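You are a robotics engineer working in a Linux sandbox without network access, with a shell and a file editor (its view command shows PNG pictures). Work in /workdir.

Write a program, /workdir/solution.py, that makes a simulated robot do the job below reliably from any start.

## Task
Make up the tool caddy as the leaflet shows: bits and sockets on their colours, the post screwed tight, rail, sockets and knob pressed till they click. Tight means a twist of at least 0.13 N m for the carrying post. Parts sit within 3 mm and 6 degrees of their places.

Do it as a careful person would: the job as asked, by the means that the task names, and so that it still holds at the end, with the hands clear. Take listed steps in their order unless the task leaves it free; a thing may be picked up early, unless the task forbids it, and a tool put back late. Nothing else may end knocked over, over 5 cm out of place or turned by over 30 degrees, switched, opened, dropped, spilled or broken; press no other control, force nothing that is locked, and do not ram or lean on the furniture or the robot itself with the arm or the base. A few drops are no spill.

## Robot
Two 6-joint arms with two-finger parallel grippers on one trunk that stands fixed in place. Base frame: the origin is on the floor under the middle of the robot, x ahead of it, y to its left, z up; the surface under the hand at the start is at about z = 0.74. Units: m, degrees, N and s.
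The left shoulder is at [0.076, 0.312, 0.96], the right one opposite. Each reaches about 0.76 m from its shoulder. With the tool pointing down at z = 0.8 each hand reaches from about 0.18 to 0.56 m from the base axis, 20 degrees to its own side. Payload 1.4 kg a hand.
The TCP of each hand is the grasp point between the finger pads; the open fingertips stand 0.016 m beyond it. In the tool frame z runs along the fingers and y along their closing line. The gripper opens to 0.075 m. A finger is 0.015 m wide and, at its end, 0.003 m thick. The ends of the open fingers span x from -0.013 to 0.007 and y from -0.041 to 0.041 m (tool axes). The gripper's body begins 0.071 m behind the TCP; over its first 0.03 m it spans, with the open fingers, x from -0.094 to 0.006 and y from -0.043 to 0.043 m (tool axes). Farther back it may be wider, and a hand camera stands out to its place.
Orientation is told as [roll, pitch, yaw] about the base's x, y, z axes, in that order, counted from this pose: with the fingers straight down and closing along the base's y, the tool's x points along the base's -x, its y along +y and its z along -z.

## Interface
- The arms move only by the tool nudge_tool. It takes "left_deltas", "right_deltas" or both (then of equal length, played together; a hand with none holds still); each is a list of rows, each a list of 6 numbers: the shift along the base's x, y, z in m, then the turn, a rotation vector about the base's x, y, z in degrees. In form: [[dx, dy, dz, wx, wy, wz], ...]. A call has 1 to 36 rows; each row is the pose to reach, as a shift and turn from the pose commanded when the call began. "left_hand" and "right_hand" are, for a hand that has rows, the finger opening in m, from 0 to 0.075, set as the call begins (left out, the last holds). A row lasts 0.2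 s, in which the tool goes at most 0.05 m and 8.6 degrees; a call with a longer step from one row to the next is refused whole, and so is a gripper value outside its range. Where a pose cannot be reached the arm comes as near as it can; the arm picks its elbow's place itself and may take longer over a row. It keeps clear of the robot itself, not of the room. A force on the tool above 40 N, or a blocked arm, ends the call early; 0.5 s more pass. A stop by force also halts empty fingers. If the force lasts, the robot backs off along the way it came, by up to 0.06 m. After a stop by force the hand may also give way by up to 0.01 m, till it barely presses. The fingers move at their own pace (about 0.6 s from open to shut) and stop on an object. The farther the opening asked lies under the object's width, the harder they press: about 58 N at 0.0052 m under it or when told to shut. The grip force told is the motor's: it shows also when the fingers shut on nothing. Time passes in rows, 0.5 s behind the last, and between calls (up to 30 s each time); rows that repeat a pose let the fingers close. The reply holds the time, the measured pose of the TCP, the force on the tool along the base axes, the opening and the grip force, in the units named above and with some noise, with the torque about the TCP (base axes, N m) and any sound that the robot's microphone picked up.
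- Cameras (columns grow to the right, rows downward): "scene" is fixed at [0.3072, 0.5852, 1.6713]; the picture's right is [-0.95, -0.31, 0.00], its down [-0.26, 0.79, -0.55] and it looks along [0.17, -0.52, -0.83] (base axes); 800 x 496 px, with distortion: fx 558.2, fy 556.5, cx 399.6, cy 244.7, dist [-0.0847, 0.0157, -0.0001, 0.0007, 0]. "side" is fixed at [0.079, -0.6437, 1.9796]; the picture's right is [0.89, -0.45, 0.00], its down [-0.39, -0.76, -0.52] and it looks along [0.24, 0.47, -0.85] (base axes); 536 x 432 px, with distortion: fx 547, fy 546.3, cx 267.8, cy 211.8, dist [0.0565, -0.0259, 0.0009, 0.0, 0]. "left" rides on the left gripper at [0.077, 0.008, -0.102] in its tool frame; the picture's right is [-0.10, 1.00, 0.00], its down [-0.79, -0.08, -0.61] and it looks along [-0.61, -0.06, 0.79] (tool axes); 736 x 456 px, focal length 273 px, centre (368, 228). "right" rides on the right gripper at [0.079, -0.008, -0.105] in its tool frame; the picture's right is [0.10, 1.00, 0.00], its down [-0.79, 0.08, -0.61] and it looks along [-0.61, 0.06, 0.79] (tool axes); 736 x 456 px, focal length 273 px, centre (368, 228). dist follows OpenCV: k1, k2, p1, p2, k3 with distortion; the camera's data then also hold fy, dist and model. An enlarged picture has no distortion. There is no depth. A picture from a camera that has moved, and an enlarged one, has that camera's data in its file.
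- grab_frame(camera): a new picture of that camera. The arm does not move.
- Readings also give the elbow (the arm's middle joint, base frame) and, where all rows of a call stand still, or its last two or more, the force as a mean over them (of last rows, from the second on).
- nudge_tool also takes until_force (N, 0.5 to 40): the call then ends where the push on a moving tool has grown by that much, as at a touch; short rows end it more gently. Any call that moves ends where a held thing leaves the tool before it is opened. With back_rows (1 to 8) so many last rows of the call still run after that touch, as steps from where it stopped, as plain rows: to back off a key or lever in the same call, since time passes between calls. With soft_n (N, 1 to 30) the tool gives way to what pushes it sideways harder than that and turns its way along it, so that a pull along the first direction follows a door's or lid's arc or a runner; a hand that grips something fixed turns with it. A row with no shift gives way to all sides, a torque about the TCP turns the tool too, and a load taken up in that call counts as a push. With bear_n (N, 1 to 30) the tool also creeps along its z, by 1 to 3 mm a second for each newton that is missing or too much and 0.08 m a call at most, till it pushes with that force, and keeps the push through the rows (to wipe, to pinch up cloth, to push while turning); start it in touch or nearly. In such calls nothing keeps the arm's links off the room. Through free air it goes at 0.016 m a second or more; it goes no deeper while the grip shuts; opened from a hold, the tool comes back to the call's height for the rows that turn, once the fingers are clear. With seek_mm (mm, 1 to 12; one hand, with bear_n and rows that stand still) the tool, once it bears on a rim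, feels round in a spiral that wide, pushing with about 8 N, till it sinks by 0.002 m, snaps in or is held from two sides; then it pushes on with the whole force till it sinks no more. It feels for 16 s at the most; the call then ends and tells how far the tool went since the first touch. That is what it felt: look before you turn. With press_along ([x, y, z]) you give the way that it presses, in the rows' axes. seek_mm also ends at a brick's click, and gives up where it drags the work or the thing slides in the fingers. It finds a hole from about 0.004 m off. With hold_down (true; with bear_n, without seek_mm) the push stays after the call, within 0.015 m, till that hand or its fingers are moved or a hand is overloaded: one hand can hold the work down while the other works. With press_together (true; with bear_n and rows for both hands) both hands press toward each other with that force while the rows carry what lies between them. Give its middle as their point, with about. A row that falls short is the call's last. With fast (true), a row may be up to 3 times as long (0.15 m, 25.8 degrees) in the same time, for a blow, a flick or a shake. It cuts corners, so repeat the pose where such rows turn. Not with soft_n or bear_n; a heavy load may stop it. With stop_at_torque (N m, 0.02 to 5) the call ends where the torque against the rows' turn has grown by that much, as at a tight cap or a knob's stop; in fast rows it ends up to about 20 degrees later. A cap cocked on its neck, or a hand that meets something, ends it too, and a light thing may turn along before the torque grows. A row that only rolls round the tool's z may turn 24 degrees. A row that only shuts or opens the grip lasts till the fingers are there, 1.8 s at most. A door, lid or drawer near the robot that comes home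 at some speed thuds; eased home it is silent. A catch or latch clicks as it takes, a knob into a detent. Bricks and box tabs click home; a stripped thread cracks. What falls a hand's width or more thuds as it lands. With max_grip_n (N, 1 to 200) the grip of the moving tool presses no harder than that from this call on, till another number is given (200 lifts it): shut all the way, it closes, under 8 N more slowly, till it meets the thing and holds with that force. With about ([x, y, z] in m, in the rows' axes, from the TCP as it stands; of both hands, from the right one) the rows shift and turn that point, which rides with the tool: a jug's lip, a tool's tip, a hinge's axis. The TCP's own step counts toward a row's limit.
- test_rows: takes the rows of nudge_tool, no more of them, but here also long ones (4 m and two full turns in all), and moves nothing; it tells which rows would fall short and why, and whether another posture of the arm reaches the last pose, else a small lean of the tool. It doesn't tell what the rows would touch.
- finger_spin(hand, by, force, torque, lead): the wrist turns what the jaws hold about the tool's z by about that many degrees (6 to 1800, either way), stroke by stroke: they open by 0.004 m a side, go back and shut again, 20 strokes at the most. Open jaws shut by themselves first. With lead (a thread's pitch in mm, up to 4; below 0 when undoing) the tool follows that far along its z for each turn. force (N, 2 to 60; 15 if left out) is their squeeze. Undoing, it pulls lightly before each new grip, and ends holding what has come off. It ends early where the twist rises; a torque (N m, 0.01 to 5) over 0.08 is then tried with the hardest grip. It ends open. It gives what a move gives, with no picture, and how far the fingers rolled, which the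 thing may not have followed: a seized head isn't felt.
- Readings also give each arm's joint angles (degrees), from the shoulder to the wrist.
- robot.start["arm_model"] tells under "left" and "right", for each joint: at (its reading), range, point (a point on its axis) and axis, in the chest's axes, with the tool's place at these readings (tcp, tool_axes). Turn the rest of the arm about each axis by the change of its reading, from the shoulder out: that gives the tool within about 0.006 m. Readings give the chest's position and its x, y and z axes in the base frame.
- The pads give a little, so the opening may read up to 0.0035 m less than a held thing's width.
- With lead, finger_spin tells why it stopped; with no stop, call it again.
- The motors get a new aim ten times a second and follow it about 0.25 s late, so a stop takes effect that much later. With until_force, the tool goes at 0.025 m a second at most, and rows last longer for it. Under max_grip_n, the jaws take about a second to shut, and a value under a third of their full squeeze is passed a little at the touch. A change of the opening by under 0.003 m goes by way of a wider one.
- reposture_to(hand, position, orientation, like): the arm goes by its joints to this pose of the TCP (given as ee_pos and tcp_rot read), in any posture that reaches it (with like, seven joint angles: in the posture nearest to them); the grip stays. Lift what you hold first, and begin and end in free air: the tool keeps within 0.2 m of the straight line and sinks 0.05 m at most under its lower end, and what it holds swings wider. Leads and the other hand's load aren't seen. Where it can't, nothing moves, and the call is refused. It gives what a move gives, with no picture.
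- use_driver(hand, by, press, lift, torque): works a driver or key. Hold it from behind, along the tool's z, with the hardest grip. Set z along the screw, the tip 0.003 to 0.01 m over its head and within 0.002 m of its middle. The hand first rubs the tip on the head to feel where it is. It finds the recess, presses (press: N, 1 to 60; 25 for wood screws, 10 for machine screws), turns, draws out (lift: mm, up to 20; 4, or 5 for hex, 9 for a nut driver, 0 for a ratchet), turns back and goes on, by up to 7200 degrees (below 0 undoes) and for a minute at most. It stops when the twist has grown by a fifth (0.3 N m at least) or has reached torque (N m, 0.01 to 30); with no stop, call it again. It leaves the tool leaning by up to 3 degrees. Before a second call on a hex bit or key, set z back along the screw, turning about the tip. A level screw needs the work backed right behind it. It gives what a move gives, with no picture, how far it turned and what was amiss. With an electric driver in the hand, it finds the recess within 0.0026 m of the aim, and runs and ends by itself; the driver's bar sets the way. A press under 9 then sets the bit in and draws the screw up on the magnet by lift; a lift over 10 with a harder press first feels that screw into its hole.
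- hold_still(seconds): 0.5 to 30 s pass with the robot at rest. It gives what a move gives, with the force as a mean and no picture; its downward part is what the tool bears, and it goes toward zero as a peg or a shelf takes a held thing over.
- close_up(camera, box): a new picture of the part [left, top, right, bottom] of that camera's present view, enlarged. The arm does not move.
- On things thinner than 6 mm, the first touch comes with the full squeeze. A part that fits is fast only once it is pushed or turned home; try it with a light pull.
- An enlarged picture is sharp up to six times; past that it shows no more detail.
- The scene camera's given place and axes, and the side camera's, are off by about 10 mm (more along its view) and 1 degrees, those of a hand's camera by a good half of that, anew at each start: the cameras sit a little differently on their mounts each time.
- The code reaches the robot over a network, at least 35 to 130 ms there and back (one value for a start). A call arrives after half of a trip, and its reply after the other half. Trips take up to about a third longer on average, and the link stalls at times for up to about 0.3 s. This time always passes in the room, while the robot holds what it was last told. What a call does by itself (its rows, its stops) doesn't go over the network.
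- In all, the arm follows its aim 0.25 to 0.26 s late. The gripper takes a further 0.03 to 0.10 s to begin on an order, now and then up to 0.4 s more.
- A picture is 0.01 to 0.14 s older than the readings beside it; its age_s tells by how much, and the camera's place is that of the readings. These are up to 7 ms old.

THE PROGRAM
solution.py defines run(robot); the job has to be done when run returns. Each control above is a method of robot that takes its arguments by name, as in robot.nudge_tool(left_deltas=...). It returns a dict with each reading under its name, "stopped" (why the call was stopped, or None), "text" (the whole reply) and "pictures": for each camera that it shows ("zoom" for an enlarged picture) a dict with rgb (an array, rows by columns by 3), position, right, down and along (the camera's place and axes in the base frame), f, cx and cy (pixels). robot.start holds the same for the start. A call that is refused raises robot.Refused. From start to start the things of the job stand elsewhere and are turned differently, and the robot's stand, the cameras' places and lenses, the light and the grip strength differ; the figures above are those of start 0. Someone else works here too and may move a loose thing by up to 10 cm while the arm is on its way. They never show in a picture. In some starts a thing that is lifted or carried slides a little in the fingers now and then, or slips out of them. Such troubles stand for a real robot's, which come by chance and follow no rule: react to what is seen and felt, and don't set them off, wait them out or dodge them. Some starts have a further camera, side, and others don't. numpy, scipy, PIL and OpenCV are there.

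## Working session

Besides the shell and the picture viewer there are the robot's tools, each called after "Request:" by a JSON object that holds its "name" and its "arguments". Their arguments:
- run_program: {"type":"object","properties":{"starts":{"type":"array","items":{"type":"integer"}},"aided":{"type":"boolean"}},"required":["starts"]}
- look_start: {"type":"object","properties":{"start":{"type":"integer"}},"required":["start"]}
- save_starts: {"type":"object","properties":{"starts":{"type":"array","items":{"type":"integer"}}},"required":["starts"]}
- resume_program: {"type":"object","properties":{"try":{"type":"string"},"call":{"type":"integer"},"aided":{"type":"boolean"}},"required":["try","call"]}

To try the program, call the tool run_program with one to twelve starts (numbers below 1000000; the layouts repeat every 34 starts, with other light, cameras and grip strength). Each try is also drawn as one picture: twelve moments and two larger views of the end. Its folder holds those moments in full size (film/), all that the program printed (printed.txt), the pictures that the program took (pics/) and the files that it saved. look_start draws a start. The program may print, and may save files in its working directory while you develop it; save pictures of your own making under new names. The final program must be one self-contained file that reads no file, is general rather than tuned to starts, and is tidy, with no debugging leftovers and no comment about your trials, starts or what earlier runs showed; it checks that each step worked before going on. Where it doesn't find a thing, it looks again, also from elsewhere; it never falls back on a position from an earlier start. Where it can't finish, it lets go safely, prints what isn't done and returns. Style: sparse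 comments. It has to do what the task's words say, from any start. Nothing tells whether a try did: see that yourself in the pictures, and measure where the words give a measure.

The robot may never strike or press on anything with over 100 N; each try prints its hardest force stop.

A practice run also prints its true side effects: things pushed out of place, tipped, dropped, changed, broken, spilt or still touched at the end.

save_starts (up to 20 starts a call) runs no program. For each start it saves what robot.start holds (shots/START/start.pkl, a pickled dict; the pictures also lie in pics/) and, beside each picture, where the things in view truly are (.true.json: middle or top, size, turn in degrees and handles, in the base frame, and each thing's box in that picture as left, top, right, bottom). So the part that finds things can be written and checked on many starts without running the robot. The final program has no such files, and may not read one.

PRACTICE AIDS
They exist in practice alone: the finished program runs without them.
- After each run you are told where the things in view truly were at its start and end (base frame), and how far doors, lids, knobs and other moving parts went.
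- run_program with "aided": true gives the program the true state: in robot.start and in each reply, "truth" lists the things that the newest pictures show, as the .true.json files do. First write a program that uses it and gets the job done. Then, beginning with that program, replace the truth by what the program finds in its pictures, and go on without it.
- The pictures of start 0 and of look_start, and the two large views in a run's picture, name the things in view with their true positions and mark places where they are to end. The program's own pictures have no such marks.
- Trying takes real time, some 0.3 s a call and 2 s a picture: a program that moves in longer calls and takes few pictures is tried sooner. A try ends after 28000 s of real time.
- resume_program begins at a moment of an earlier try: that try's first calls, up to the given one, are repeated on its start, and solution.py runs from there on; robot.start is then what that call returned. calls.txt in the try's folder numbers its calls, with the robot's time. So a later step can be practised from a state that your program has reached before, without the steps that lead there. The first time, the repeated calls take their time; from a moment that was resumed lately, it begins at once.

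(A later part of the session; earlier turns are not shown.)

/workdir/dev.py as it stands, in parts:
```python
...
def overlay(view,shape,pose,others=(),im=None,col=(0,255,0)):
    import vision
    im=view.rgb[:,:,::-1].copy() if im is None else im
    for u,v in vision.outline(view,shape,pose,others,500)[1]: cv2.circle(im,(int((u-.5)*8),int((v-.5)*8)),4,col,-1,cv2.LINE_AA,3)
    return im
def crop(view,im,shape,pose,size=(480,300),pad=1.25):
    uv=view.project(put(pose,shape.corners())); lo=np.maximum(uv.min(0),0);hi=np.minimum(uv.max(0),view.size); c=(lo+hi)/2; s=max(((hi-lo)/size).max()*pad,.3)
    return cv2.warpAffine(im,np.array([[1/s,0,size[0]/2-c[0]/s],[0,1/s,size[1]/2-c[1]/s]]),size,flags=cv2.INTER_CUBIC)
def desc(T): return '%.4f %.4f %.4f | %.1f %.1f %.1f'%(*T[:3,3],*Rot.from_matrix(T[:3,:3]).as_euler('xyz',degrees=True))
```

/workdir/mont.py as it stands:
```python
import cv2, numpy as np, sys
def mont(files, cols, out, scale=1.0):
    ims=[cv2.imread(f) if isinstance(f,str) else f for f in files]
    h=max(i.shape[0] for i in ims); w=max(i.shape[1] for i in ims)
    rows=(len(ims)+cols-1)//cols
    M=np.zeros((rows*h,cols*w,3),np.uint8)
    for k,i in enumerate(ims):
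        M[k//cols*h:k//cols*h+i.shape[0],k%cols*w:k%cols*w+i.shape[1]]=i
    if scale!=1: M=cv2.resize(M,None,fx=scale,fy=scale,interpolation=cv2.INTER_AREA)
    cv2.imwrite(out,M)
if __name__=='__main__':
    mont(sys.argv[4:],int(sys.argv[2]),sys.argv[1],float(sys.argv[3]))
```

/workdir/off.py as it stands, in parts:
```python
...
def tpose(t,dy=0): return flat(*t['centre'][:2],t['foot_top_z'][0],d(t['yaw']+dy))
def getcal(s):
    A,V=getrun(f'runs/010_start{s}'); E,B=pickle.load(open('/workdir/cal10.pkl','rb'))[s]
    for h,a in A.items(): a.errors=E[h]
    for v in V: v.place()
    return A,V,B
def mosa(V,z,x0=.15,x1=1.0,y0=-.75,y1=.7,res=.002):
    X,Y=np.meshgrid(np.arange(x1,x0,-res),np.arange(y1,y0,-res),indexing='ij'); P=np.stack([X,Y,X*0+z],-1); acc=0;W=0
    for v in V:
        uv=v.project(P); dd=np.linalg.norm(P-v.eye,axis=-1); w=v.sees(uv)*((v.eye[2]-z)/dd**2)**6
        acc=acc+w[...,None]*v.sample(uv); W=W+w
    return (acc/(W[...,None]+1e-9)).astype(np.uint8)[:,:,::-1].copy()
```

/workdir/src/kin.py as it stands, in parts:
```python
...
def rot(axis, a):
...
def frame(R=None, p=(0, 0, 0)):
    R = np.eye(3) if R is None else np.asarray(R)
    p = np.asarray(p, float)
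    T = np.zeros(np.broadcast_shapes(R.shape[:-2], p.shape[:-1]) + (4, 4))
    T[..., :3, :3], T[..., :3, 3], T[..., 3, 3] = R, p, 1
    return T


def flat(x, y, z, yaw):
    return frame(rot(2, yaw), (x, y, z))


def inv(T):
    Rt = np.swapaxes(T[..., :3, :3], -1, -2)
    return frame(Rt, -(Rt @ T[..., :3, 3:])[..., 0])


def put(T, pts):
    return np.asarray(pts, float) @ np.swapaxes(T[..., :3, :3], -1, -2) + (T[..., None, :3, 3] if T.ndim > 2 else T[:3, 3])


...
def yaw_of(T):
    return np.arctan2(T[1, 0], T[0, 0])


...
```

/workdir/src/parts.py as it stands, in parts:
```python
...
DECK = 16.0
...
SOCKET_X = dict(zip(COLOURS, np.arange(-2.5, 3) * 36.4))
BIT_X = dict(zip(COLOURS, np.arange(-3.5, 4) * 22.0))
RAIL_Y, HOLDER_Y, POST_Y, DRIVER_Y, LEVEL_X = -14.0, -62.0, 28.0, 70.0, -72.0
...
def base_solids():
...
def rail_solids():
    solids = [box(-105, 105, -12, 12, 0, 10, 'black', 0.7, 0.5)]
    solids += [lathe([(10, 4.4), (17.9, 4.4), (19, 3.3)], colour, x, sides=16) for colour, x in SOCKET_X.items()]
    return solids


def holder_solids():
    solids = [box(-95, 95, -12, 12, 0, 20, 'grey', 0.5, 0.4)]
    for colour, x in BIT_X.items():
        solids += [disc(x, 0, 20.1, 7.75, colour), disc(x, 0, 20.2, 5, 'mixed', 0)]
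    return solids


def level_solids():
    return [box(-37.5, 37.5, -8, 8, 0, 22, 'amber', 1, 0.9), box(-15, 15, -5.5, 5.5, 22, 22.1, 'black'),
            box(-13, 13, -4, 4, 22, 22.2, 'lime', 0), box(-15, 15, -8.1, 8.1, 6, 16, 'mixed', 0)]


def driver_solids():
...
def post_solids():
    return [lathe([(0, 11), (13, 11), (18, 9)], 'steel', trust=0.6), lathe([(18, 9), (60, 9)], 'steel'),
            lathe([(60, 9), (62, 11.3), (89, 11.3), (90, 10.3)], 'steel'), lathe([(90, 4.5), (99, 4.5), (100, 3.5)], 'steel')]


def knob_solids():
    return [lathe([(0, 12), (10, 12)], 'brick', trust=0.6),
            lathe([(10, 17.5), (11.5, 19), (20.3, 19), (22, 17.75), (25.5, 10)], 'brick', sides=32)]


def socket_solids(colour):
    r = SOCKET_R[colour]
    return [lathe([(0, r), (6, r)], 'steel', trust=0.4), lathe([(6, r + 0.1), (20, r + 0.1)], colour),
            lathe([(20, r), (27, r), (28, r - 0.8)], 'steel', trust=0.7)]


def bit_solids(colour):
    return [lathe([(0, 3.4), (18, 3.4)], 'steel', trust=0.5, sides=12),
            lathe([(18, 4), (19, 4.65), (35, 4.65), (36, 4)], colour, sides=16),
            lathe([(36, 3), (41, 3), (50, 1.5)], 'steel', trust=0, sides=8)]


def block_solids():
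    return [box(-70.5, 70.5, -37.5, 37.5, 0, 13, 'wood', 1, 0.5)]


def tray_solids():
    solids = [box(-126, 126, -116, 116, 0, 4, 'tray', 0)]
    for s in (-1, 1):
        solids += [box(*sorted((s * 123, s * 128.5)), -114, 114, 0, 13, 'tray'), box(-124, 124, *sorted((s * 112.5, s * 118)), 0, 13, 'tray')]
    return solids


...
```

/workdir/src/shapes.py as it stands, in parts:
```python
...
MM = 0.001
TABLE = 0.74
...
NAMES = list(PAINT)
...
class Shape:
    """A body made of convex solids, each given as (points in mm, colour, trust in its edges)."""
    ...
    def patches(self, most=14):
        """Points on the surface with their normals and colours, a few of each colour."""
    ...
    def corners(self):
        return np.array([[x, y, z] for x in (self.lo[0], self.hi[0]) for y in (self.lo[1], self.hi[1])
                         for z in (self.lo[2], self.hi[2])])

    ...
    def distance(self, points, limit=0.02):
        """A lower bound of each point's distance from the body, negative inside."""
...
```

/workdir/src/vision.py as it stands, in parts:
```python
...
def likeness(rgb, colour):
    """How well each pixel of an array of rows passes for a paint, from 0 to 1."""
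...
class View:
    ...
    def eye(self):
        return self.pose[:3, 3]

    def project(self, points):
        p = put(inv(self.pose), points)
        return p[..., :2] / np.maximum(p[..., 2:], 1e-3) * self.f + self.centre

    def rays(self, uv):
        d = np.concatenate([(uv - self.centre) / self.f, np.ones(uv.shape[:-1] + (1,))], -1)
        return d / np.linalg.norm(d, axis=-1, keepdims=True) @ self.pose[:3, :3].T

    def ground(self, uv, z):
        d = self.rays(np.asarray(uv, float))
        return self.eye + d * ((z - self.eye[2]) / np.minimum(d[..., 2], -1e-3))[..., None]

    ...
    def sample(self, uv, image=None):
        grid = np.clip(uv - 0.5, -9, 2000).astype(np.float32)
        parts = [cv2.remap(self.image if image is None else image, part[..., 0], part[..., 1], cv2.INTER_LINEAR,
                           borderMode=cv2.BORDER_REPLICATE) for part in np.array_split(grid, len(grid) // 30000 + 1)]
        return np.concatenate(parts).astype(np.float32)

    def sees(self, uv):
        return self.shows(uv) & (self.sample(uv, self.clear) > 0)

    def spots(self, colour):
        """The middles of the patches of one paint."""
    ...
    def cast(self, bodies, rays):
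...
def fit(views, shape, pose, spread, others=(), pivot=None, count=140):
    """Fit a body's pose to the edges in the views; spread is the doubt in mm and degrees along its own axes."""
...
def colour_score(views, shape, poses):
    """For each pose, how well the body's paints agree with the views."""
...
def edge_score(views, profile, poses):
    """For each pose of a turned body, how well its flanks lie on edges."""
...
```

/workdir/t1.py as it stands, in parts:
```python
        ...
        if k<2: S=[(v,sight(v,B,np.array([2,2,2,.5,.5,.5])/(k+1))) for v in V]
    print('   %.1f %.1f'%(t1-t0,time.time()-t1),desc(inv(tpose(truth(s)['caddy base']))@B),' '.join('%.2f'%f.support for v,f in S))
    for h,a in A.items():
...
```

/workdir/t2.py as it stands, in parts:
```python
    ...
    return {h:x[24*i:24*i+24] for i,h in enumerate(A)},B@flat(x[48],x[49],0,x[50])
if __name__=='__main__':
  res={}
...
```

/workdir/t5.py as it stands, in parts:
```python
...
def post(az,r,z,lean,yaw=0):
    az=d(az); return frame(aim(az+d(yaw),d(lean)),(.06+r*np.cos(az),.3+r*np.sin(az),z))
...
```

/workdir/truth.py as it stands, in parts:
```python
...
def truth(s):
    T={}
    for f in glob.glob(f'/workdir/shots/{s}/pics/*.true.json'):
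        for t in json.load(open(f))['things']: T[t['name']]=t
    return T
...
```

```bash
cd /workdir && cat >> src/parts.py <<'E'


def leaflet_solids():
    return [([(x, y, z) for x in (k * 10, 250 - k * 10) for y in (-215, 215) for z in (k * 21.5, k * 21.5 + 32)], 'mixed', 0)
            for k in range(12)]
E
cat > src/world.py <<'E'
import cv2
import numpy as np
from scipy.optimize import linear_sum_assignment
from kin import *
from vision import *

AREA = np.array([[0.1, -0.8], [1.0, 0.8]])
HOLES = np.array([(x, y, 0) for x in (-54, -18, 18, 54) for y in (-22.5, 22.5)]) * MM
POST_FLANK = [(z, 9) for z in (24, 32, 40, 48, 56)] + [(z, 11.3) for z in (66, 75, 84)]


class Thing:
    """Turns tells how many ways round it looks the same about its z; 0 for a turned body."""

    def __init__(self, name, solids, keys=(), turns=1, seat=None):
        self.name, self.shape, self.keys, self.turns = name, Shape(solids), [NAMES.index(k) for k in keys], turns
        self.pose, self.seat, self.fitted = None, seat, False

    @property
    def middle(self):
        return put(self.pose, self.shape.middle)

    @property
    def upright(self):
        return self.pose[2, 2] > 0.94

    def rests(self, fallen):
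        """The ways it can lie on a level floor."""
        tilts = [0] + ([np.pi / 2, np.pi] if fallen else []) + ([-np.pi / 2] if fallen and self.turns else [])
        tilts += [np.radians(55), np.radians(125)] if fallen and self.name == 'knob' else []
        for tilt in tilts:
            R = rot(0, tilt)
            yaws = np.arange(0, 360 / max(self.turns, 1), 3 if self.turns else 12) if self.turns or 0 < tilt < 3 else [0]
            yield frame(rot(2, np.radians(yaws)) @ R, (0, 0, -(self.shape.ends @ R[2]).min()))


def cells(step):
    return np.stack(np.meshgrid(*(np.arange(a, b, step) for a, b in AREA.T), indexing='ij'), -1)


def mosaic(views, z, step):
    """The table as seen from straight above."""
    xy = cells(step)
    points, total, weight = np.dstack([xy, np.full(xy.shape[:2], z)]), 0, 1e-9
    for view in views:
        uv = view.project(points)
        w = (view.sees(uv) * ((view.eye[2] - z) / ((points - view.eye) ** 2).sum(-1)) ** 4)[..., None]
        total, weight = total + w * view.sample(uv), weight + w
    return total / weight


def oblong(mask, step, half, band, yaws, open_behind=False):
    """Where an oblong best covers the mask while a band round it stays bare: merit, x, y, yaw."""
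    n = int((np.hypot(*half) + 1.5 * band) / step)
    u = np.stack(np.meshgrid(*[np.arange(-n, n + 1) * step] * 2, indexing='ij'), -1)
    best = (-1,)
    for yaw in np.radians(yaws):
        local = u @ rot(2, yaw)[:2, :2]
        out = (abs(local) - half).max(-1)
        inside = (out < 0) & (open_behind | (out > -2 * band))
        ring = (out > 0) & (out < band) & ~(open_behind & (local[..., 0] > 0))
        merit = cv2.filter2D(mask.astype(np.float32), -1, (inside / inside.sum() - ring / ring.sum()).astype(np.float32))
        at = np.unravel_index(merit.argmax(), merit.shape)
        best = max(best, (merit.max(), *(AREA[0] + step * np.array(at)), yaw))
    return best


class World:
    def __init__(self):
        def seat(x, y, z):
            return frame(None, np.array([x, y, DECK + z]) * MM)

        self.base, self.block = Thing('base', base_solids(), ('yellow', 'green')), Thing('block', block_solids(), turns=2)
        self.trays, self.leaflet = [Thing('tray', tray_solids()) for _ in range(2)], Thing('leaflet', leaflet_solids())
        self.level = Thing('level', level_solids(), ('amber', 'lime'), 2, seat(LEVEL_X, POST_Y, 0))
        self.driver = Thing('driver', driver_solids(), ('mint',), 1, seat(0, DRIVER_Y, 0))
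        self.post = Thing('post', post_solids(), (), 0, seat(0, POST_Y, 0))
        self.knob = Thing('knob', knob_solids(), ('brick',), 0, seat(0, POST_Y, 90))
        self.rail = Thing('rail', rail_solids(), ('yellow', 'orange', 'green'), 1, seat(0, RAIL_Y, 0))
        self.holder = Thing('holder', holder_solids(), ('yellow', 'orange', 'green'), 1, seat(0, HOLDER_Y, 0))
        self.sockets = [Thing(c + ' socket', socket_solids(c), (c,), 0, seat(x, RAIL_Y, 10)) for c, x in SOCKET_X.items()]
        self.bits = [Thing(c + ' bit', bit_solids(c), (c,), 0, seat(x, HOLDER_Y, 3)) for c, x in BIT_X.items()]
        self.parts = [self.level, self.driver, self.post, self.knob, self.rail, *self.sockets, self.holder, *self.bits]
        self.things = [self.base, self.block, self.leaflet, *self.trays, *self.parts]
        self.table = None

    def known(self, *without):
        return [t for t in self.things if t.pose is not None and t not in without]

    def bodies(self, *without):
        return [(t.shape, t.pose) for t in self.known(self.leaflet, *without)]

    def move_base(self, pose):
        for part in self.parts:
            if part.fitted:
                part.pose = pose @ inv(self.base.pose) @ part.pose
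        self.base.pose = pose

    def floor(self, points):
        """The height of what a loose thing would lie on there."""
        z = np.full(len(points), TABLE)
        for thing, top in ((self.trays[0], 4), (self.trays[1], 4), (self.block, 17), (self.base, DECK)):
            if thing.pose is not None:
                z[(abs(put(inv(thing.pose), points)[:, :2]) < thing.shape.hi[:2]).all(1)] = TABLE + top * MM
        return z

    def best_views(self, thing, pose, views, most=4):
        ranked, others = [], self.bodies(thing)
        points = put(pose, thing.shape.middle + 0.4 * (thing.shape.corners() - thing.shape.middle))
        for view in views:
            uv = view.project(points)
            seen, reach = view.sees(uv), np.linalg.norm(points - view.eye, axis=1)
            if seen.any():
                seen &= view.cast(others, view.rays(uv))[0] > reach
                ranked.append((seen.mean() ** 2 * view.f ** 0.5 / reach.mean(), view))
        return [view for merit, view in sorted(ranked, key=lambda r: -r[0])[:most] if merit > 0]

    def examine(self, thing, pose, views, doubt=4.0, tilt=1.0):
        """Fit a thing near a pose; gives how sure the fit is, and the pose."""
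        views = self.best_views(thing, pose, views)
        standing = pose[2, 2] > 0.94
        spread = [doubt, doubt, 1.5 * tilt] if standing else [doubt] * 3
        spread += [tilt, tilt, 0.8 * doubt] if thing.turns else [0.3 * tilt, 0.3 * tilt, 0] if standing else [2 * doubt] * 2 + [0]
        found = fit(views, thing.shape, pose, spread, self.bodies(thing), count=140 if thing.turns else 70)
        paint = colour_score(views, thing.shape, found.pose[None])[0] if views else 0
        return found.support ** 2 * paint ** 0.5, found.pose

    def guesses(self, thing, views, fallen):
        """Poses that would put one of the thing's paints on a patch of that paint."""
        points, _, colours = thing.shape.patches()
        poses = [np.zeros((0, 4, 4))]
        for rest in thing.rests(fallen):
            for key in thing.keys:
                own = points[colours == key]
                spot = put(rest, (own[own[:, 0] < -0.08] if thing is self.driver else own).mean(0)[None])[:, 0]
                found = [np.zeros((0, 3))]
                for view in views:
                    uv = view.spots(key)
                    found.append(view.ground(uv, self.floor(view.ground(uv, TABLE + 0.01 + spot[0, 2])) + spot[0, 2]))
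                found = np.concatenate(found)
                found = found[(found[:, :2] > AREA[0] + 0.05).all(1) & (found[:, :2] < AREA[1] - 0.1).all(1)]
                for shape, pose in self.bodies(thing, self.base, *self.trays):
                    found = found[shape.distance(put(inv(pose), found)) > 0.002]
                found = found[np.unique((found / 0.006).round(), axis=0, return_index=True)[1]]
                poses += [frame(None, place - spot) @ rest for place in found]
        return np.concatenate(poses)

    def post_guesses(self, fallen):
        poses = []
        for rest in list(self.post.rests(fallen))[:2]:
            xy = cells(0.003 if len(rest) == 1 else 0.006).reshape(-1, 2)
            xy = xy[np.hypot(xy[:, 0] - 0.06, abs(xy[:, 1]) - 0.3) < 0.75]
            if fallen:
                xy = xy[np.linalg.norm(xy - self.post.pose[:2, 3], axis=1) < 0.18]
            places = np.c_[xy, self.floor(np.c_[xy, xy[:, 0] * 0 + TABLE])]
            poses.append((frame(None, places)[:, None] @ rest).reshape(-1, 4, 4))
        return np.concatenate(poses)

    def find(self, thing, views, fallen=False):
        """Look for a thing all over the table; gives how sure the best find is, and its pose."""
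        if thing is self.post:
            poses = self.post_guesses(fallen)
            merit = edge_score(views, POST_FLANK, poses)
        else:
            poses = self.guesses(thing, views, fallen)
            merit = colour_score(views, thing.shape, poses) if len(poses) else np.zeros(0)
        best = (0, None)
        marks = put(poses, np.array([thing.shape.middle, thing.shape.middle + [0, 0, 0.02]] + [[0.02, 0, 0]] * (thing.turns > 0)))
        top = merit.max(initial=0)
        for _ in range(4):
            if merit.max(initial=0) <= max(0.5 * top, 0.05):
                break
            k = merit.argmax()
            sure, pose = self.examine(thing, poses[k], views)
            if not self.overlaps(thing, pose):
                best = max(best, (sure * (merit[k] / top) ** 0.3, pose), key=lambda b: b[0])
            merit[np.linalg.norm(marks - marks[k], axis=-1).max(1) < 0.012] = 0
        return best

    def overlaps(self, thing, pose):
        points = put(pose, thing.shape.patches()[0])
        return any((shape.distance(put(inv(at), points)) < -0.0025).mean() > 0.1 for shape, at in self.bodies(thing))

    def map_table(self, views):
        """The bare wood, the trays, the bit block and the leaflet."""
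        step = 0.004
        picture = mosaic(views, TABLE + 0.008, step)
        wood, grey = (likeness(picture, NAMES.index(name)) for name in ('wood', 'tray'))
        xy = cells(step)
        self.table = wood > 0.5
        free = np.ones(wood.shape, bool)
        for tray in self.trays:
            merit, x, y, yaw = oblong((grey - 0.5 * wood) * free, step, (0.128, 0.118), 0.014, range(-8, 9, 2))
            tray.pose = fit(views, tray.shape, flat(x, y, TABLE, yaw), [4, 4, 0, 0, 0, 1.5], count=60).pose if merit > 0.3 else None
            free &= (abs(xy - (x, y)) > 0.14).any(-1)
        floor = self.floor(np.dstack([xy, wood * 0 + TABLE]).reshape(-1, 3)).reshape(wood.shape)
        self.table |= floor > TABLE
        merit, x, y, yaw = oblong((wood - grey) * (abs(floor - TABLE - 0.004) < MM), step, (0.07, 0.037), 0.01, range(0, 180, 5))
        if merit > 0.5:
            self.block.pose = self.examine(self.block, flat(x, y, TABLE + 0.004, yaw), views, tilt=0.1)[1]
        merit, x, y, yaw = oblong(~self.table & (xy[..., 0] > 0.55), step, (0.04, 0.21), 0.025, range(-20, 21, 3), True)
        self.leaflet.pose = flat(x, y, TABLE, yaw) @ frame(None, (-0.04, 0, 0)) if merit > 0.4 else None

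    def find_bits(self, views):
        """Tell which bit stands in which hole of the block."""
        poses = flat(*self.block.pose[:2, 3], TABLE + 0.004, yaw_of(self.block.pose)) @ frame(None, HOLES)
        views = self.best_views(self.block, self.block.pose, views, 6)
        merit = np.array([colour_score(views, bit.shape, poses) for bit in self.bits])
        for i, k in zip(*linear_sum_assignment(-np.log(merit + 0.05))):
            if merit[i, k] > 0.25:
                self.bits[i].pose = poses[k]
        return merit
E
cat > t6.py <<'E'
from off import *
from world import *
TN={'level':'pocket level','driver':'bit driver','rail':'socket rail','holder':'bit holder'}
def terr(t,T):
    n=TN.get(t.name,t.name.replace(' ',' ringed '))
    if n not in T or t.pose is None: return ''
    e=(inv(tpose(T[n],90*(t.name=='driver')))@t.pose)
    return '(%.1f %.1f %.1f|%.1f)'%(*(t.pose[:3,3]-tpose(T[n])[:3,3])*1e3,np.degrees(yaw_of(e))*(t.turns>0))
def topdown(W,V):
    im=mosa(V,.75)
    for t in W.known():
        for pts in t.shape.solids:
            p=put(t.pose,pts); cv2.polylines(im,[cv2.convexHull((np.c_[(.7-p[:,1])/.002,(1-p[:,0])/.002]*8).astype(np.int32))],True,(0,255,255),1,cv2.LINE_AA,3)
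    return im
if __name__=='__main__':
  ims=[]
  for s in map(int,sys.argv[1:]):
    A,V,B=getcal(s); S=V[:6]+V[13:19]; W=World(); W.base.pose=B; T=truth(s); t0=time.time()
    W.map_table(V); print(s,'map %.1f'%(time.time()-t0),[desc(t.pose) if t.pose is not None else None for t in (*W.trays,W.block,W.leaflet)])
    m=W.find_bits(V); print('  bits',m.max(1).round(2),np.sort(m,1)[:,-2].round(2),' '.join(terr(b,T) for b in W.bits))
    o=''
    for t in (W.holder,W.rail,W.driver,W.level,W.knob,*W.sockets,W.post):
        t0=time.time(); sure,t.pose=W.find(t,V); o+=' %s %.2f %s %.1fs;'%(t.name[:6],sure,terr(t,T),time.time()-t0)
    print(' ',o); ims.append(topdown(W,V))
  from mont import mont
  mont(ims,2,'v/a.png')
E
OMP_NUM_THREADS=1 python3 t6.py 1 2 3 13 18 30
```

```text
1 map 2.2 ['0.5121 0.2030 0.7400 | -0.0 -0.0 -0.3', '0.8530 -0.1689 0.7400 | -0.0 0.0 -2.7', '0.4489 0.2128 0.7442 | -0.0 0.0 90.0', '0.5480 -0.4567 0.7400 | 0.0 0.0 1.0']
  bits [0.42 0.47 0.45 0.35 0.55 0.5  0.52 0.36] [0.13 0.17 0.13 0.13 0.18 0.13 0.13 0.32] (-6.5 -1.2 0.0|-0.0) (-6.6 -1.2 0.0|-0.0) (-6.6 -1.2 0.0|-0.0) (-6.6 -1.2 0.0|-0.0) (-6.5 -1.2 0.0|-0.0) (-6.6 -1.2 0.0|-0.0) (-6.6 -1.2 0.0|-0.0) (-6.6 -1.2 0.0|-0.0)
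   holder 0.56 (-6.0 0.2 -1.1|-0.5) 23.1s; rail 0.28 (-7.1 -2.4 -3.4|0.4) 13.1s; driver 0.09 (-3.7 -1.0 -2.8|5.0) 4.2s; level 0.25 (-7.5 0.3 -0.4|0.9) 3.2s; knob 0.39  0.4s; red so 0.45 (-7.7 -1.6 -0.2|0.0) 0.9s; orange 0.36 (-8.6 -1.7 1.3|-0.0) 0.5s; yellow 0.44 (-7.8 -1.6 0.1|0.0) 0.8s; green  0.52  0.5s; blue s 0.31  0.8s; purple 0.33  0.7s; post 0.32  4.1s;
2 map 1.7 ['0.5220 0.1522 0.7400 | 0.0 0.0 -0.5', '0.5211 -0.4020 0.7400 | 0.0 0.0 -0.1', '0.4594 0.1623 0.7437 | 0.0 -0.2 89.9', '0.7440 -0.1247 0.7400 | 0.0 0.0 1.0']
  bits [0.48 0.46 0.49 0.5  0.66 0.41 0.54 0.43] [0.14 0.15 0.14 0.14 0.14 0.14 0.15 0.42] (3.8 -1.6 0.0|0.0) (3.9 -1.7 0.0|0.0) (4.0 -1.6 0.0|0.0) (3.9 -1.7 0.0|0.0) (3.8 -1.7 0.0|0.0) (3.9 -1.6 0.0|0.0) (4.0 -1.7 0.0|0.0) (3.9 -1.6 0.0|0.0)
   holder 0.40 (3.1 -1.5 -0.8|0.3) 19.4s; rail 0.40 (2.9 -2.7 0.2|-0.3) 10.4s; driver 0.29 (3.4 -4.1 -0.2|-0.8) 2.9s; level 0.28 (3.2 -2.3 -0.3|0.8) 2.3s; knob 0.29  0.6s; red so 0.46 (2.8 -3.7 -0.1|0.0) 0.5s; orange 0.44 (1.8 -2.0 0.4|-0.0) 0.7s; yellow 0.36 (0.0 -1.9 1.8|-0.0) 0.6s; green  0.44  0.5s; blue s 0.14  0.6s; purple 0.41  0.7s; post 0.45  3.7s;
3 map 1.6 ['0.5828 0.2005 0.7400 | -0.0 0.0 -0.1', '0.5575 -0.3482 0.7400 | 0.0 0.0 -0.1', '0.5185 0.2128 0.7440 | -0.1 -0.1 89.7', '0.5480 0.7393 0.7400 | 0.0 0.0 1.0']
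  bits [0.4  0.36 0.35 0.26 0.47 0.28 0.35 0.3 ] [0.2  0.19 0.09 0.2  0.13 0.11 0.1  0.29] (-9.2 0.9 0.0|0.0) (-9.1 0.7 0.0|0.0) (-8.7 0.9 0.0|0.0) (-8.9 0.7 0.0|0.0) (-9.2 0.7 0.0|0.0) (-8.9 0.9 0.0|0.0) (-8.7 0.7 0.0|0.0) (-9.1 0.9 0.0|0.0)
   holder 0.37 (-8.8 0.5 -1.0|-0.2) 17.1s; rail 0.19 (-7.2 -0.3 0.9|0.6) 10.4s; driver 0.14 (-12.5 -2.5 1.6|1.3) 2.5s; level 0.14 (-385.2 -739.9 0.9|128.2) 1.8s; knob 0.79  0.2s; red so 0.27 (-10.6 -0.0 -2.5|-0.0) 0.5s; orange 0.35 (-8.0 -2.9 3.4|-0.0) 0.2s; yellow 0.17 (-9.7 1.5 -0.8|0.0) 0.4s; green  0.43  0.6s; blue s 0.33  0.4s; purple 0.25  0.6s; post 0.46  3.9s;
13 map 1.6 ['0.5835 0.1806 0.7400 | -0.0 0.0 -0.1', '0.4401 0.5986 0.7400 | -0.0 0.0 -0.4', '0.5197 0.1865 0.7443 | -0.0 0.1 90.2', '0.5561 0.6852 0.7400 | 0.0 0.0 4.0']
  bits [0.41 0.46 0.4  0.37 0.67 0.39 0.33 0.43] [0.14 0.21 0.14 0.23 0.19 0.14 0.14 0.35] (-4.6 -2.6 0.0|-0.0) (-4.7 -2.4 0.0|-0.0) (-5.0 -2.6 0.0|-0.0) (-4.8 -2.4 0.0|-0.0) (-4.6 -2.4 0.0|-0.0) (-4.8 -2.6 0.0|-0.0) (-5.0 -2.4 0.0|-0.0) (-4.7 -2.6 0.0|-0.0)
   holder 0.32 (-5.2 -2.6 -0.2|-0.4) 32.7s; rail 0.37 (-6.0 -3.8 -1.7|-0.3) 25.5s; driver 0.30 (-6.6 -4.8 -1.6|0.7) 5.5s; level 0.27 (-4.6 -3.1 0.0|178.8) 3.1s; knob 0.27  0.3s; red so 0.28 (-6.5 -1.3 0.4|0.0) 0.6s; orange 0.32 (-7.3 -3.3 -0.1|-0.0) 0.5s; yellow 0.33 (-7.0 -4.9 -1.2|0.0) 0.6s; green  0.42  0.2s; blue s 0.42  0.6s; purple 0.27  0.9s; post 0.48  3.4s;
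18 map 1.5 ['0.5534 0.2555 0.7400 | -0.0 0.0 1.0', '0.5604 -0.2968 0.7400 | -0.0 0.0 0.6', '0.4915 0.2677 0.7442 | -0.0 0.0 90.4', None]
  bits [0.35 0.44 0.2  0.3  0.51 0.25 0.33 0.35] [0.11 0.15 0.12 0.15 0.14 0.14 0.12 0.2 ] (-13.6 3.5 0.0|-0.0) (-13.8 3.8 0.0|-0.0)  (-14.1 3.8 0.0|-0.0) (-13.6 3.8 0.0|-0.0) (-14.1 3.5 0.0|-0.0) (-14.3 3.8 0.0|-0.0) 
   holder 0.36 (-14.4 4.5 -0.8|0.5) 23.3s; rail 0.33 (-11.8 3.3 0.6|0.4) 13.2s; driver 0.30 (-7.8 2.6 -1.2|0.8) 3.5s; level 0.09 (-15.8 2.8 2.7|1.1) 2.4s; knob 0.44  0.3s; red so 0.28 (-12.7 1.6 1.4|0.0) 0.8s; orange 0.51 (-12.1 1.5 1.1|0.0) 0.4s; yellow 0.40 (-11.7 1.8 1.6|-0.0) 0.5s; green  0.37  0.7s; blue s 0.35  0.9s; purple 0.03  1.0s; post 0.38  5.0s;
30 map 2.6 ['0.5043 0.1655 0.7400 | -0.0 -0.0 1.5', '0.5212 -0.3877 0.7400 | 0.0 -0.0 3.3', '0.4414 0.1731 0.7443 | 0.1 0.1 91.4', '0.7046 -0.0549 0.7400 | 0.0 0.0 10.0']
  bits [0.41 0.47 0.32 0.29 0.54 0.32 0.37 0.34] [0.12 0.17 0.12 0.12 0.12 0.12 0.13 0.34] (-12.8 8.5 0.0|-0.0) (-13.7 9.6 0.0|-0.0) (-15.4 8.5 0.0|-0.0) (-14.5 9.6 0.0|-0.0) (-12.8 9.6 0.0|-0.0) (-14.5 8.5 0.0|-0.0) (-15.4 9.6 0.0|-0.0) (-13.6 8.5 0.0|-0.0)
   holder 0.26 (-14.2 14.3 1.6|2.2) 16.0s; rail 0.57 (3.3 6.6 0.8|2.5) 9.4s; driver 0.14 (8.8 10.2 -0.5|-0.1) 3.6s; level 0.29 (-19.1 12.5 -1.3|1.6) 2.5s; knob 0.53  0.6s; red so 0.32 (-5.0 17.1 -0.8|0.0) 0.8s; orange 0.66 (-2.6 8.6 1.4|0.0) 0.4s; yellow 0.38 (-1.6 18.4 1.9|0.0) 0.4s; green  0.71  0.7s; blue s 0.47  0.9s; purple 0.25  1.1s; post 0.54  5.4s;
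```

View /workdir/v/a.png

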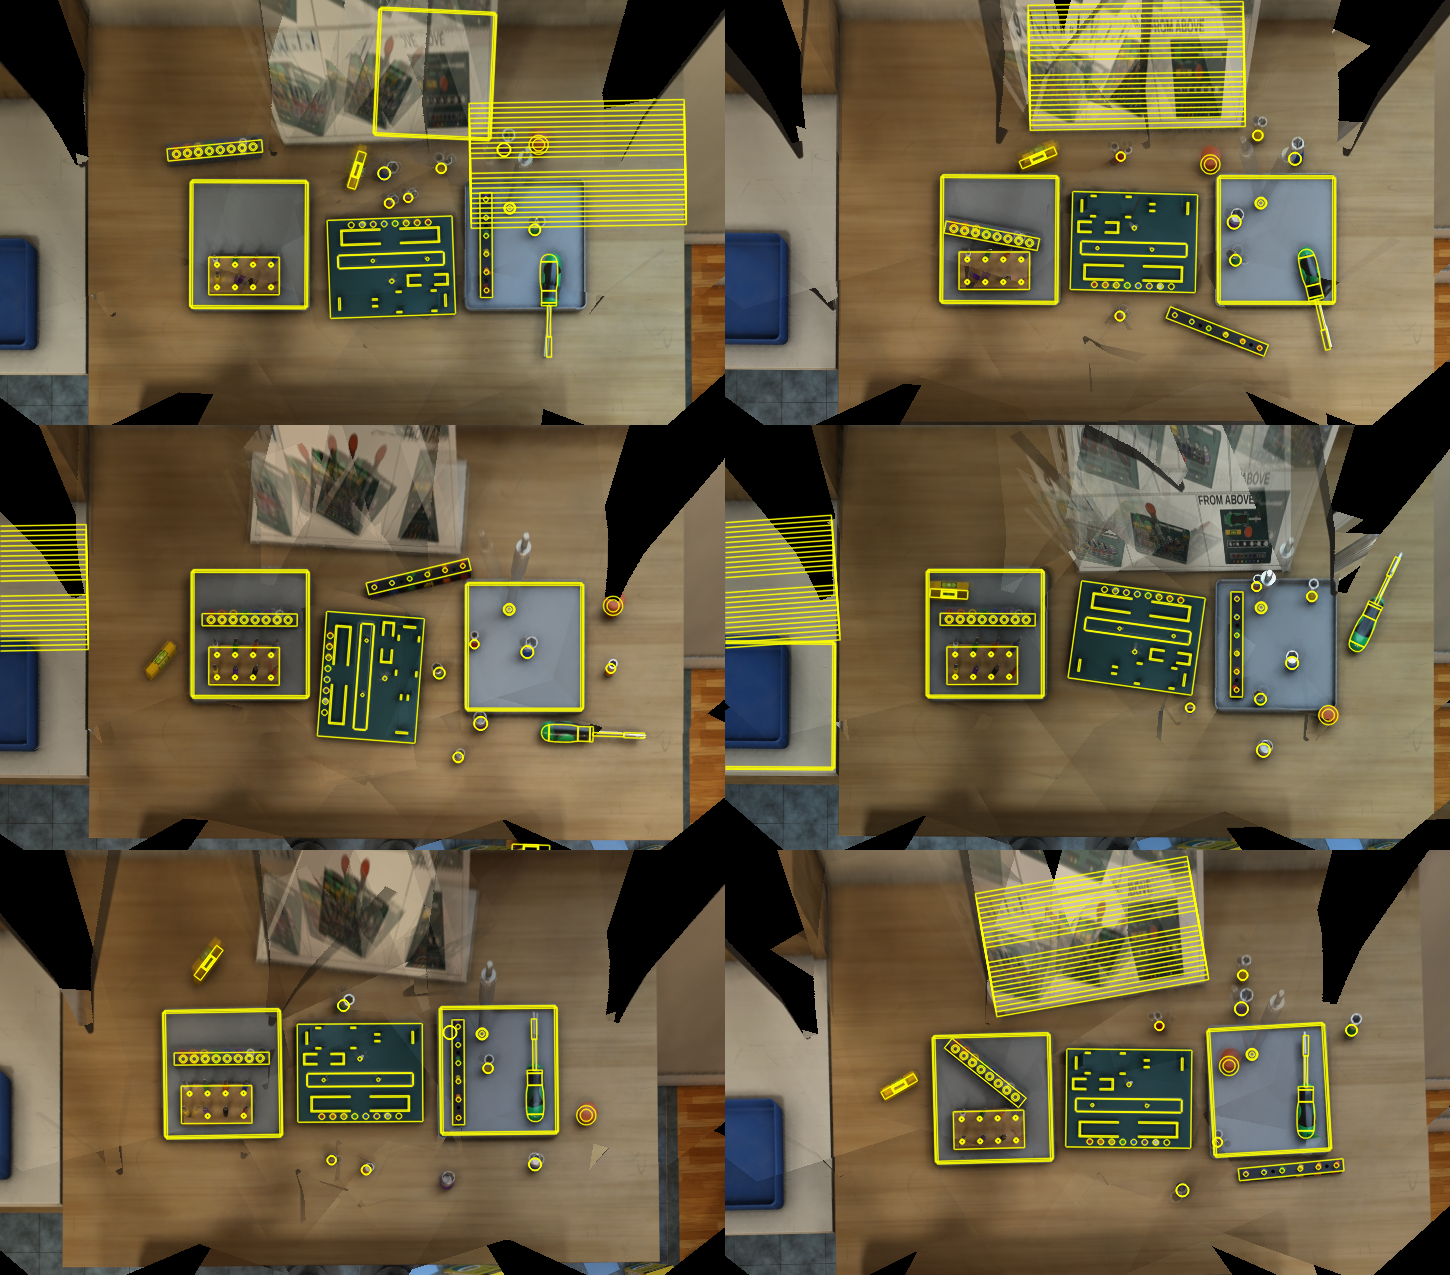

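```bash
cd /workdir && python3 - <<'E'
import re
s=open('src/world.py').read()
a=s.index('    def map_table'); b=s.index('    def find_bits')
s=s[:a]+'''    def map_table(self, views):
        """The bare wood, the trays, the bit block and the leaflet."""
        step = 0.004
        picture = mosaic(views, TABLE + 0.008, step)
        warmth = np.clip((picture[..., 0] - picture[..., 2]) / (picture.sum(-1) + 1), 0.06, 0.26) * 5 - 0.3
        places = np.dstack([cells(step), np.full(warmth.shape, TABLE)]).reshape(-1, 3)
        self.table = warmth > 0.2

        def cold():
            return np.where((self.floor(places).reshape(warmth.shape) > TABLE) | (picture.sum(-1) < 5), 0.3, 1 - warmth)

        for tray in self.trays:
            merit, x, y, yaw = oblong(cold(), step, (0.128, 0.118), 0.014, range(-12, 13, 3))
            if merit > 0.2:
                tray.pose = fit(views, tray.shape, flat(x, y, TABLE, yaw), [4, 4, 0, 0, 0, 1.5], count=60).pose
        merit, x, y, yaw = oblong(cold(), step, (0.04, 0.21), 0.025, range(-20, 21, 3), True)
        self.leaflet.pose = flat(x, y, TABLE, yaw) @ frame(None, (-0.04, 0, 0)) if merit > 0.2 else None
        in_tray = abs(self.floor(places) - TABLE - 0.004).reshape(warmth.shape) < MM
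        merit, x, y, yaw = oblong(warmth * in_tray, step, (0.07, 0.037), 0.01, range(0, 180, 5))
        if merit > 0.25:
            self.block.pose = self.examine(self.block, flat(x, y, TABLE + 0.004, yaw), views, tilt=0.1)[1]

'''+s[b:]
s=s.replace('''                found = found[np.unique((found / 0.006).round(), axis=0, return_index=True)[1]]
''','''                found = agreed(found, key, views)
''')
s=s.replace('''class World:''','''def agreed(points, colour, views, most=8):
    """Those of the points, some way apart, at which most views show the paint."""
    hits, seen = np.zeros((2, len(points)))
    for view in views if len(points) else ():
        uv = view.project(points)[None]
        hits += view.sees(uv)[0] * likeness(view.sample(uv), colour)[0]
        seen += view.sees(uv)[0]
    kept = []
    for point in points[np.argsort(-hits / (seen + 1.5))]:
        if len(kept) < most and all(np.linalg.norm(point - other) > 0.008 for other in kept):
            kept.append(point)
    return kept


class World:''')
s=s.replace("if merit[i, k] > 0.25:","if merit[i, k] > 0.1:")
s=s.replace("        return found.support ** 2 * paint","        if DEBUG: print('     ',thing.name,found.pose[:3,3].round(3),len(views),'%.2f %.2f'%(found.support,paint))\n        return found.support ** 2 * paint").replace("AREA = ","DEBUG = 0\nAREA = ",1)
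open('src/world.py','w').write(s)
E
cat > t5.py <<'E'
from t6 import *
import world; world.DEBUG=1
from mont import mont
ims=[]
for s,names in ((3,['level','driver','rail']),(18,['level','purple socket']),(1,['driver'])):
    A,V,B=getcal(s); W=World(); W.base.pose=B; T=truth(s); W.map_table(V); G=B@inv(tpose(T['caddy base']))
    for n in names:
        t=[t for t in W.parts if t.name==n][0]; sure,t.pose=W.find(t,V)
        P=G@tpose(T[TN[n]],90*(n=='driver')) if n in TN else flat(.338,-.2,.74,0)
        print('true'); sure,P=W.examine(t,P,V)
        for v in W.best_views(t,P,V):
            ims.append(crop(v,overlay(v,t.shape,P),t.shape,P,(380,240)))
            pts,nn,cc=t.shape.patches(); k=((nn@P[:3,:3].T)@(v.eye-P[:3,3])>.3*np.linalg.norm(v.eye-P[:3,3]))
            hsv=cv2.cvtColor(v.sample(v.project(put(P,pts))[None]),cv2.COLOR_RGB2HSV)[0]
            print('   ',[(NAMES[c],np.median(hsv[k&(cc==c)],0).round(2).tolist()) for c in np.unique(cc[k])] if n in('level','purple socket') else '')
        while len(ims)%4: ims.append(ims[-1]*0)
mont(ims,4,'v/a.png')
E
OMP_NUM_THREADS=1 python3 t5.py | sed 's/\([0-9]\.[0-9][0-9]\)[0-9]\{5,\}/\1/g'
```

```text
      block [0.519 0.213 0.744] 4 0.55 0.87
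      level [0.53  0.38  0.739] 4 0.69 0.32
      level [0.53  0.38  0.739] 4 0.68 0.32
      level [0.529 0.373 0.742] 4 0.18 0.19
      level [0.515 0.369 0.74 ] 4 0.24 0.19
true
      level [0.53  0.38  0.739] 4 0.69 0.31
    [('black', [44.43, 0.83, 105.0]), ('amber', [41.56, 0.88, 137.0]), ('lime', [76.02, 0.85, 155.5])]
    [('black', [46.02, 0.86, 64.0]), ('amber', [42.06, 0.99, 112.0]), ('lime', [75.91, 0.86, 143.0])]
    [('black', [50.0, 0.85, 82.0]), ('amber', [41.18, 0.93, 102.5]), ('lime', [73.94, 0.82, 130.0])]
    [('black', [47.83, 0.81, 80.0]), ('amber', [42.06, 0.87, 90.0]), ('lime', [68.62, 0.79, 103.5])]
      driver [ 0.384 -0.485  0.741] 4 0.39 0.72
      driver [ 0.382 -0.485  0.742] 3 0.42 0.70
      driver [ 0.397 -0.49   0.74 ] 4 0.20 0.51
      driver [ 0.387 -0.498  0.739] 4 0.29 0.58
true
      driver [ 0.383 -0.481  0.739] 3 0.46 0.61
    
    
    
      rail [ 0.698 -0.136  0.741] 4 0.50 0.67
true
      rail [ 0.698 -0.136  0.741] 4 0.49 0.67
    
    
    
    
      block [0.492 0.268 0.744] 4 0.49 0.90
      level [ 0.159 -0.247  0.74 ] 1 0.34 0.14
      level [0.777 0.29  0.741] 4 0.28 0.22
      level [0.769 0.287 0.743] 4 0.46 0.24
      level [0.76 0.27 0.74] 4 0.24 0.19
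true
      level [0.775 0.284 0.743] 4 0.46 0.22
    [('black', [51.18, 0.81, 128.0]), ('amber', [39.25, 0.97, 99.0]), ('lime', [60.40, 0.80, 124.5])]
    [('black', [39.56, 0.74, 109.0]), ('amber', [38.95, 0.97, 114.0]), ('lime', [39.77, 0.76, 121.0])]
    [('black', [32.93, 0.62, 82.0]), ('amber', [37.11, 0.98, 76.0]), ('lime', [45.13, 0.63, 81.5])]
    [('black', [45.47, 0.86, 97.0]), ('amber', [37.18, 0.92, 67.0]), ('lime', [56.74, 0.73, 100.5])]
      purple socket [0.595 0.233 0.744] 4 0.21 0.48
      purple socket [ 0.646 -0.206  0.74 ] 4 0.26 0.40
      purple socket [0.583 0.24  0.744] 4 0.35 0.30
      purple socket [ 0.645 -0.224  0.74 ] 4 0.22 0.38
true
      purple socket [ 0.336 -0.192  0.742] 3 0.71 0.50
    [('purple', [302.5, 0.43, 58.0]), ('steel', [28.70, 0.18, 70.0])]
    [('purple', [295.73, 0.49, 57.0]), ('steel', [207.69, 0.17, 108.0])]
    [('purple', [300.0, 0.46, 58.0]), ('steel', [37.5, 0.28, 85.5])]
    [('purple', [296.13, 0.56, 55.0]), ('steel', [296.42, 0.54, 55.0])]
      block [0.449 0.213 0.744] 4 0.69 0.91
      driver [ 0.389 -0.397  0.741] 4 0.31 0.78
      driver [ 0.391 -0.397  0.739] 4 0.35 0.80
      driver [ 0.386 -0.411  0.739] 4 0.25 0.44
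      driver [ 0.386 -0.387  0.741] 4 0.26 0.63
true
      driver [ 0.386 -0.397  0.746] 4 0.53 0.79
    
    
    
    
```

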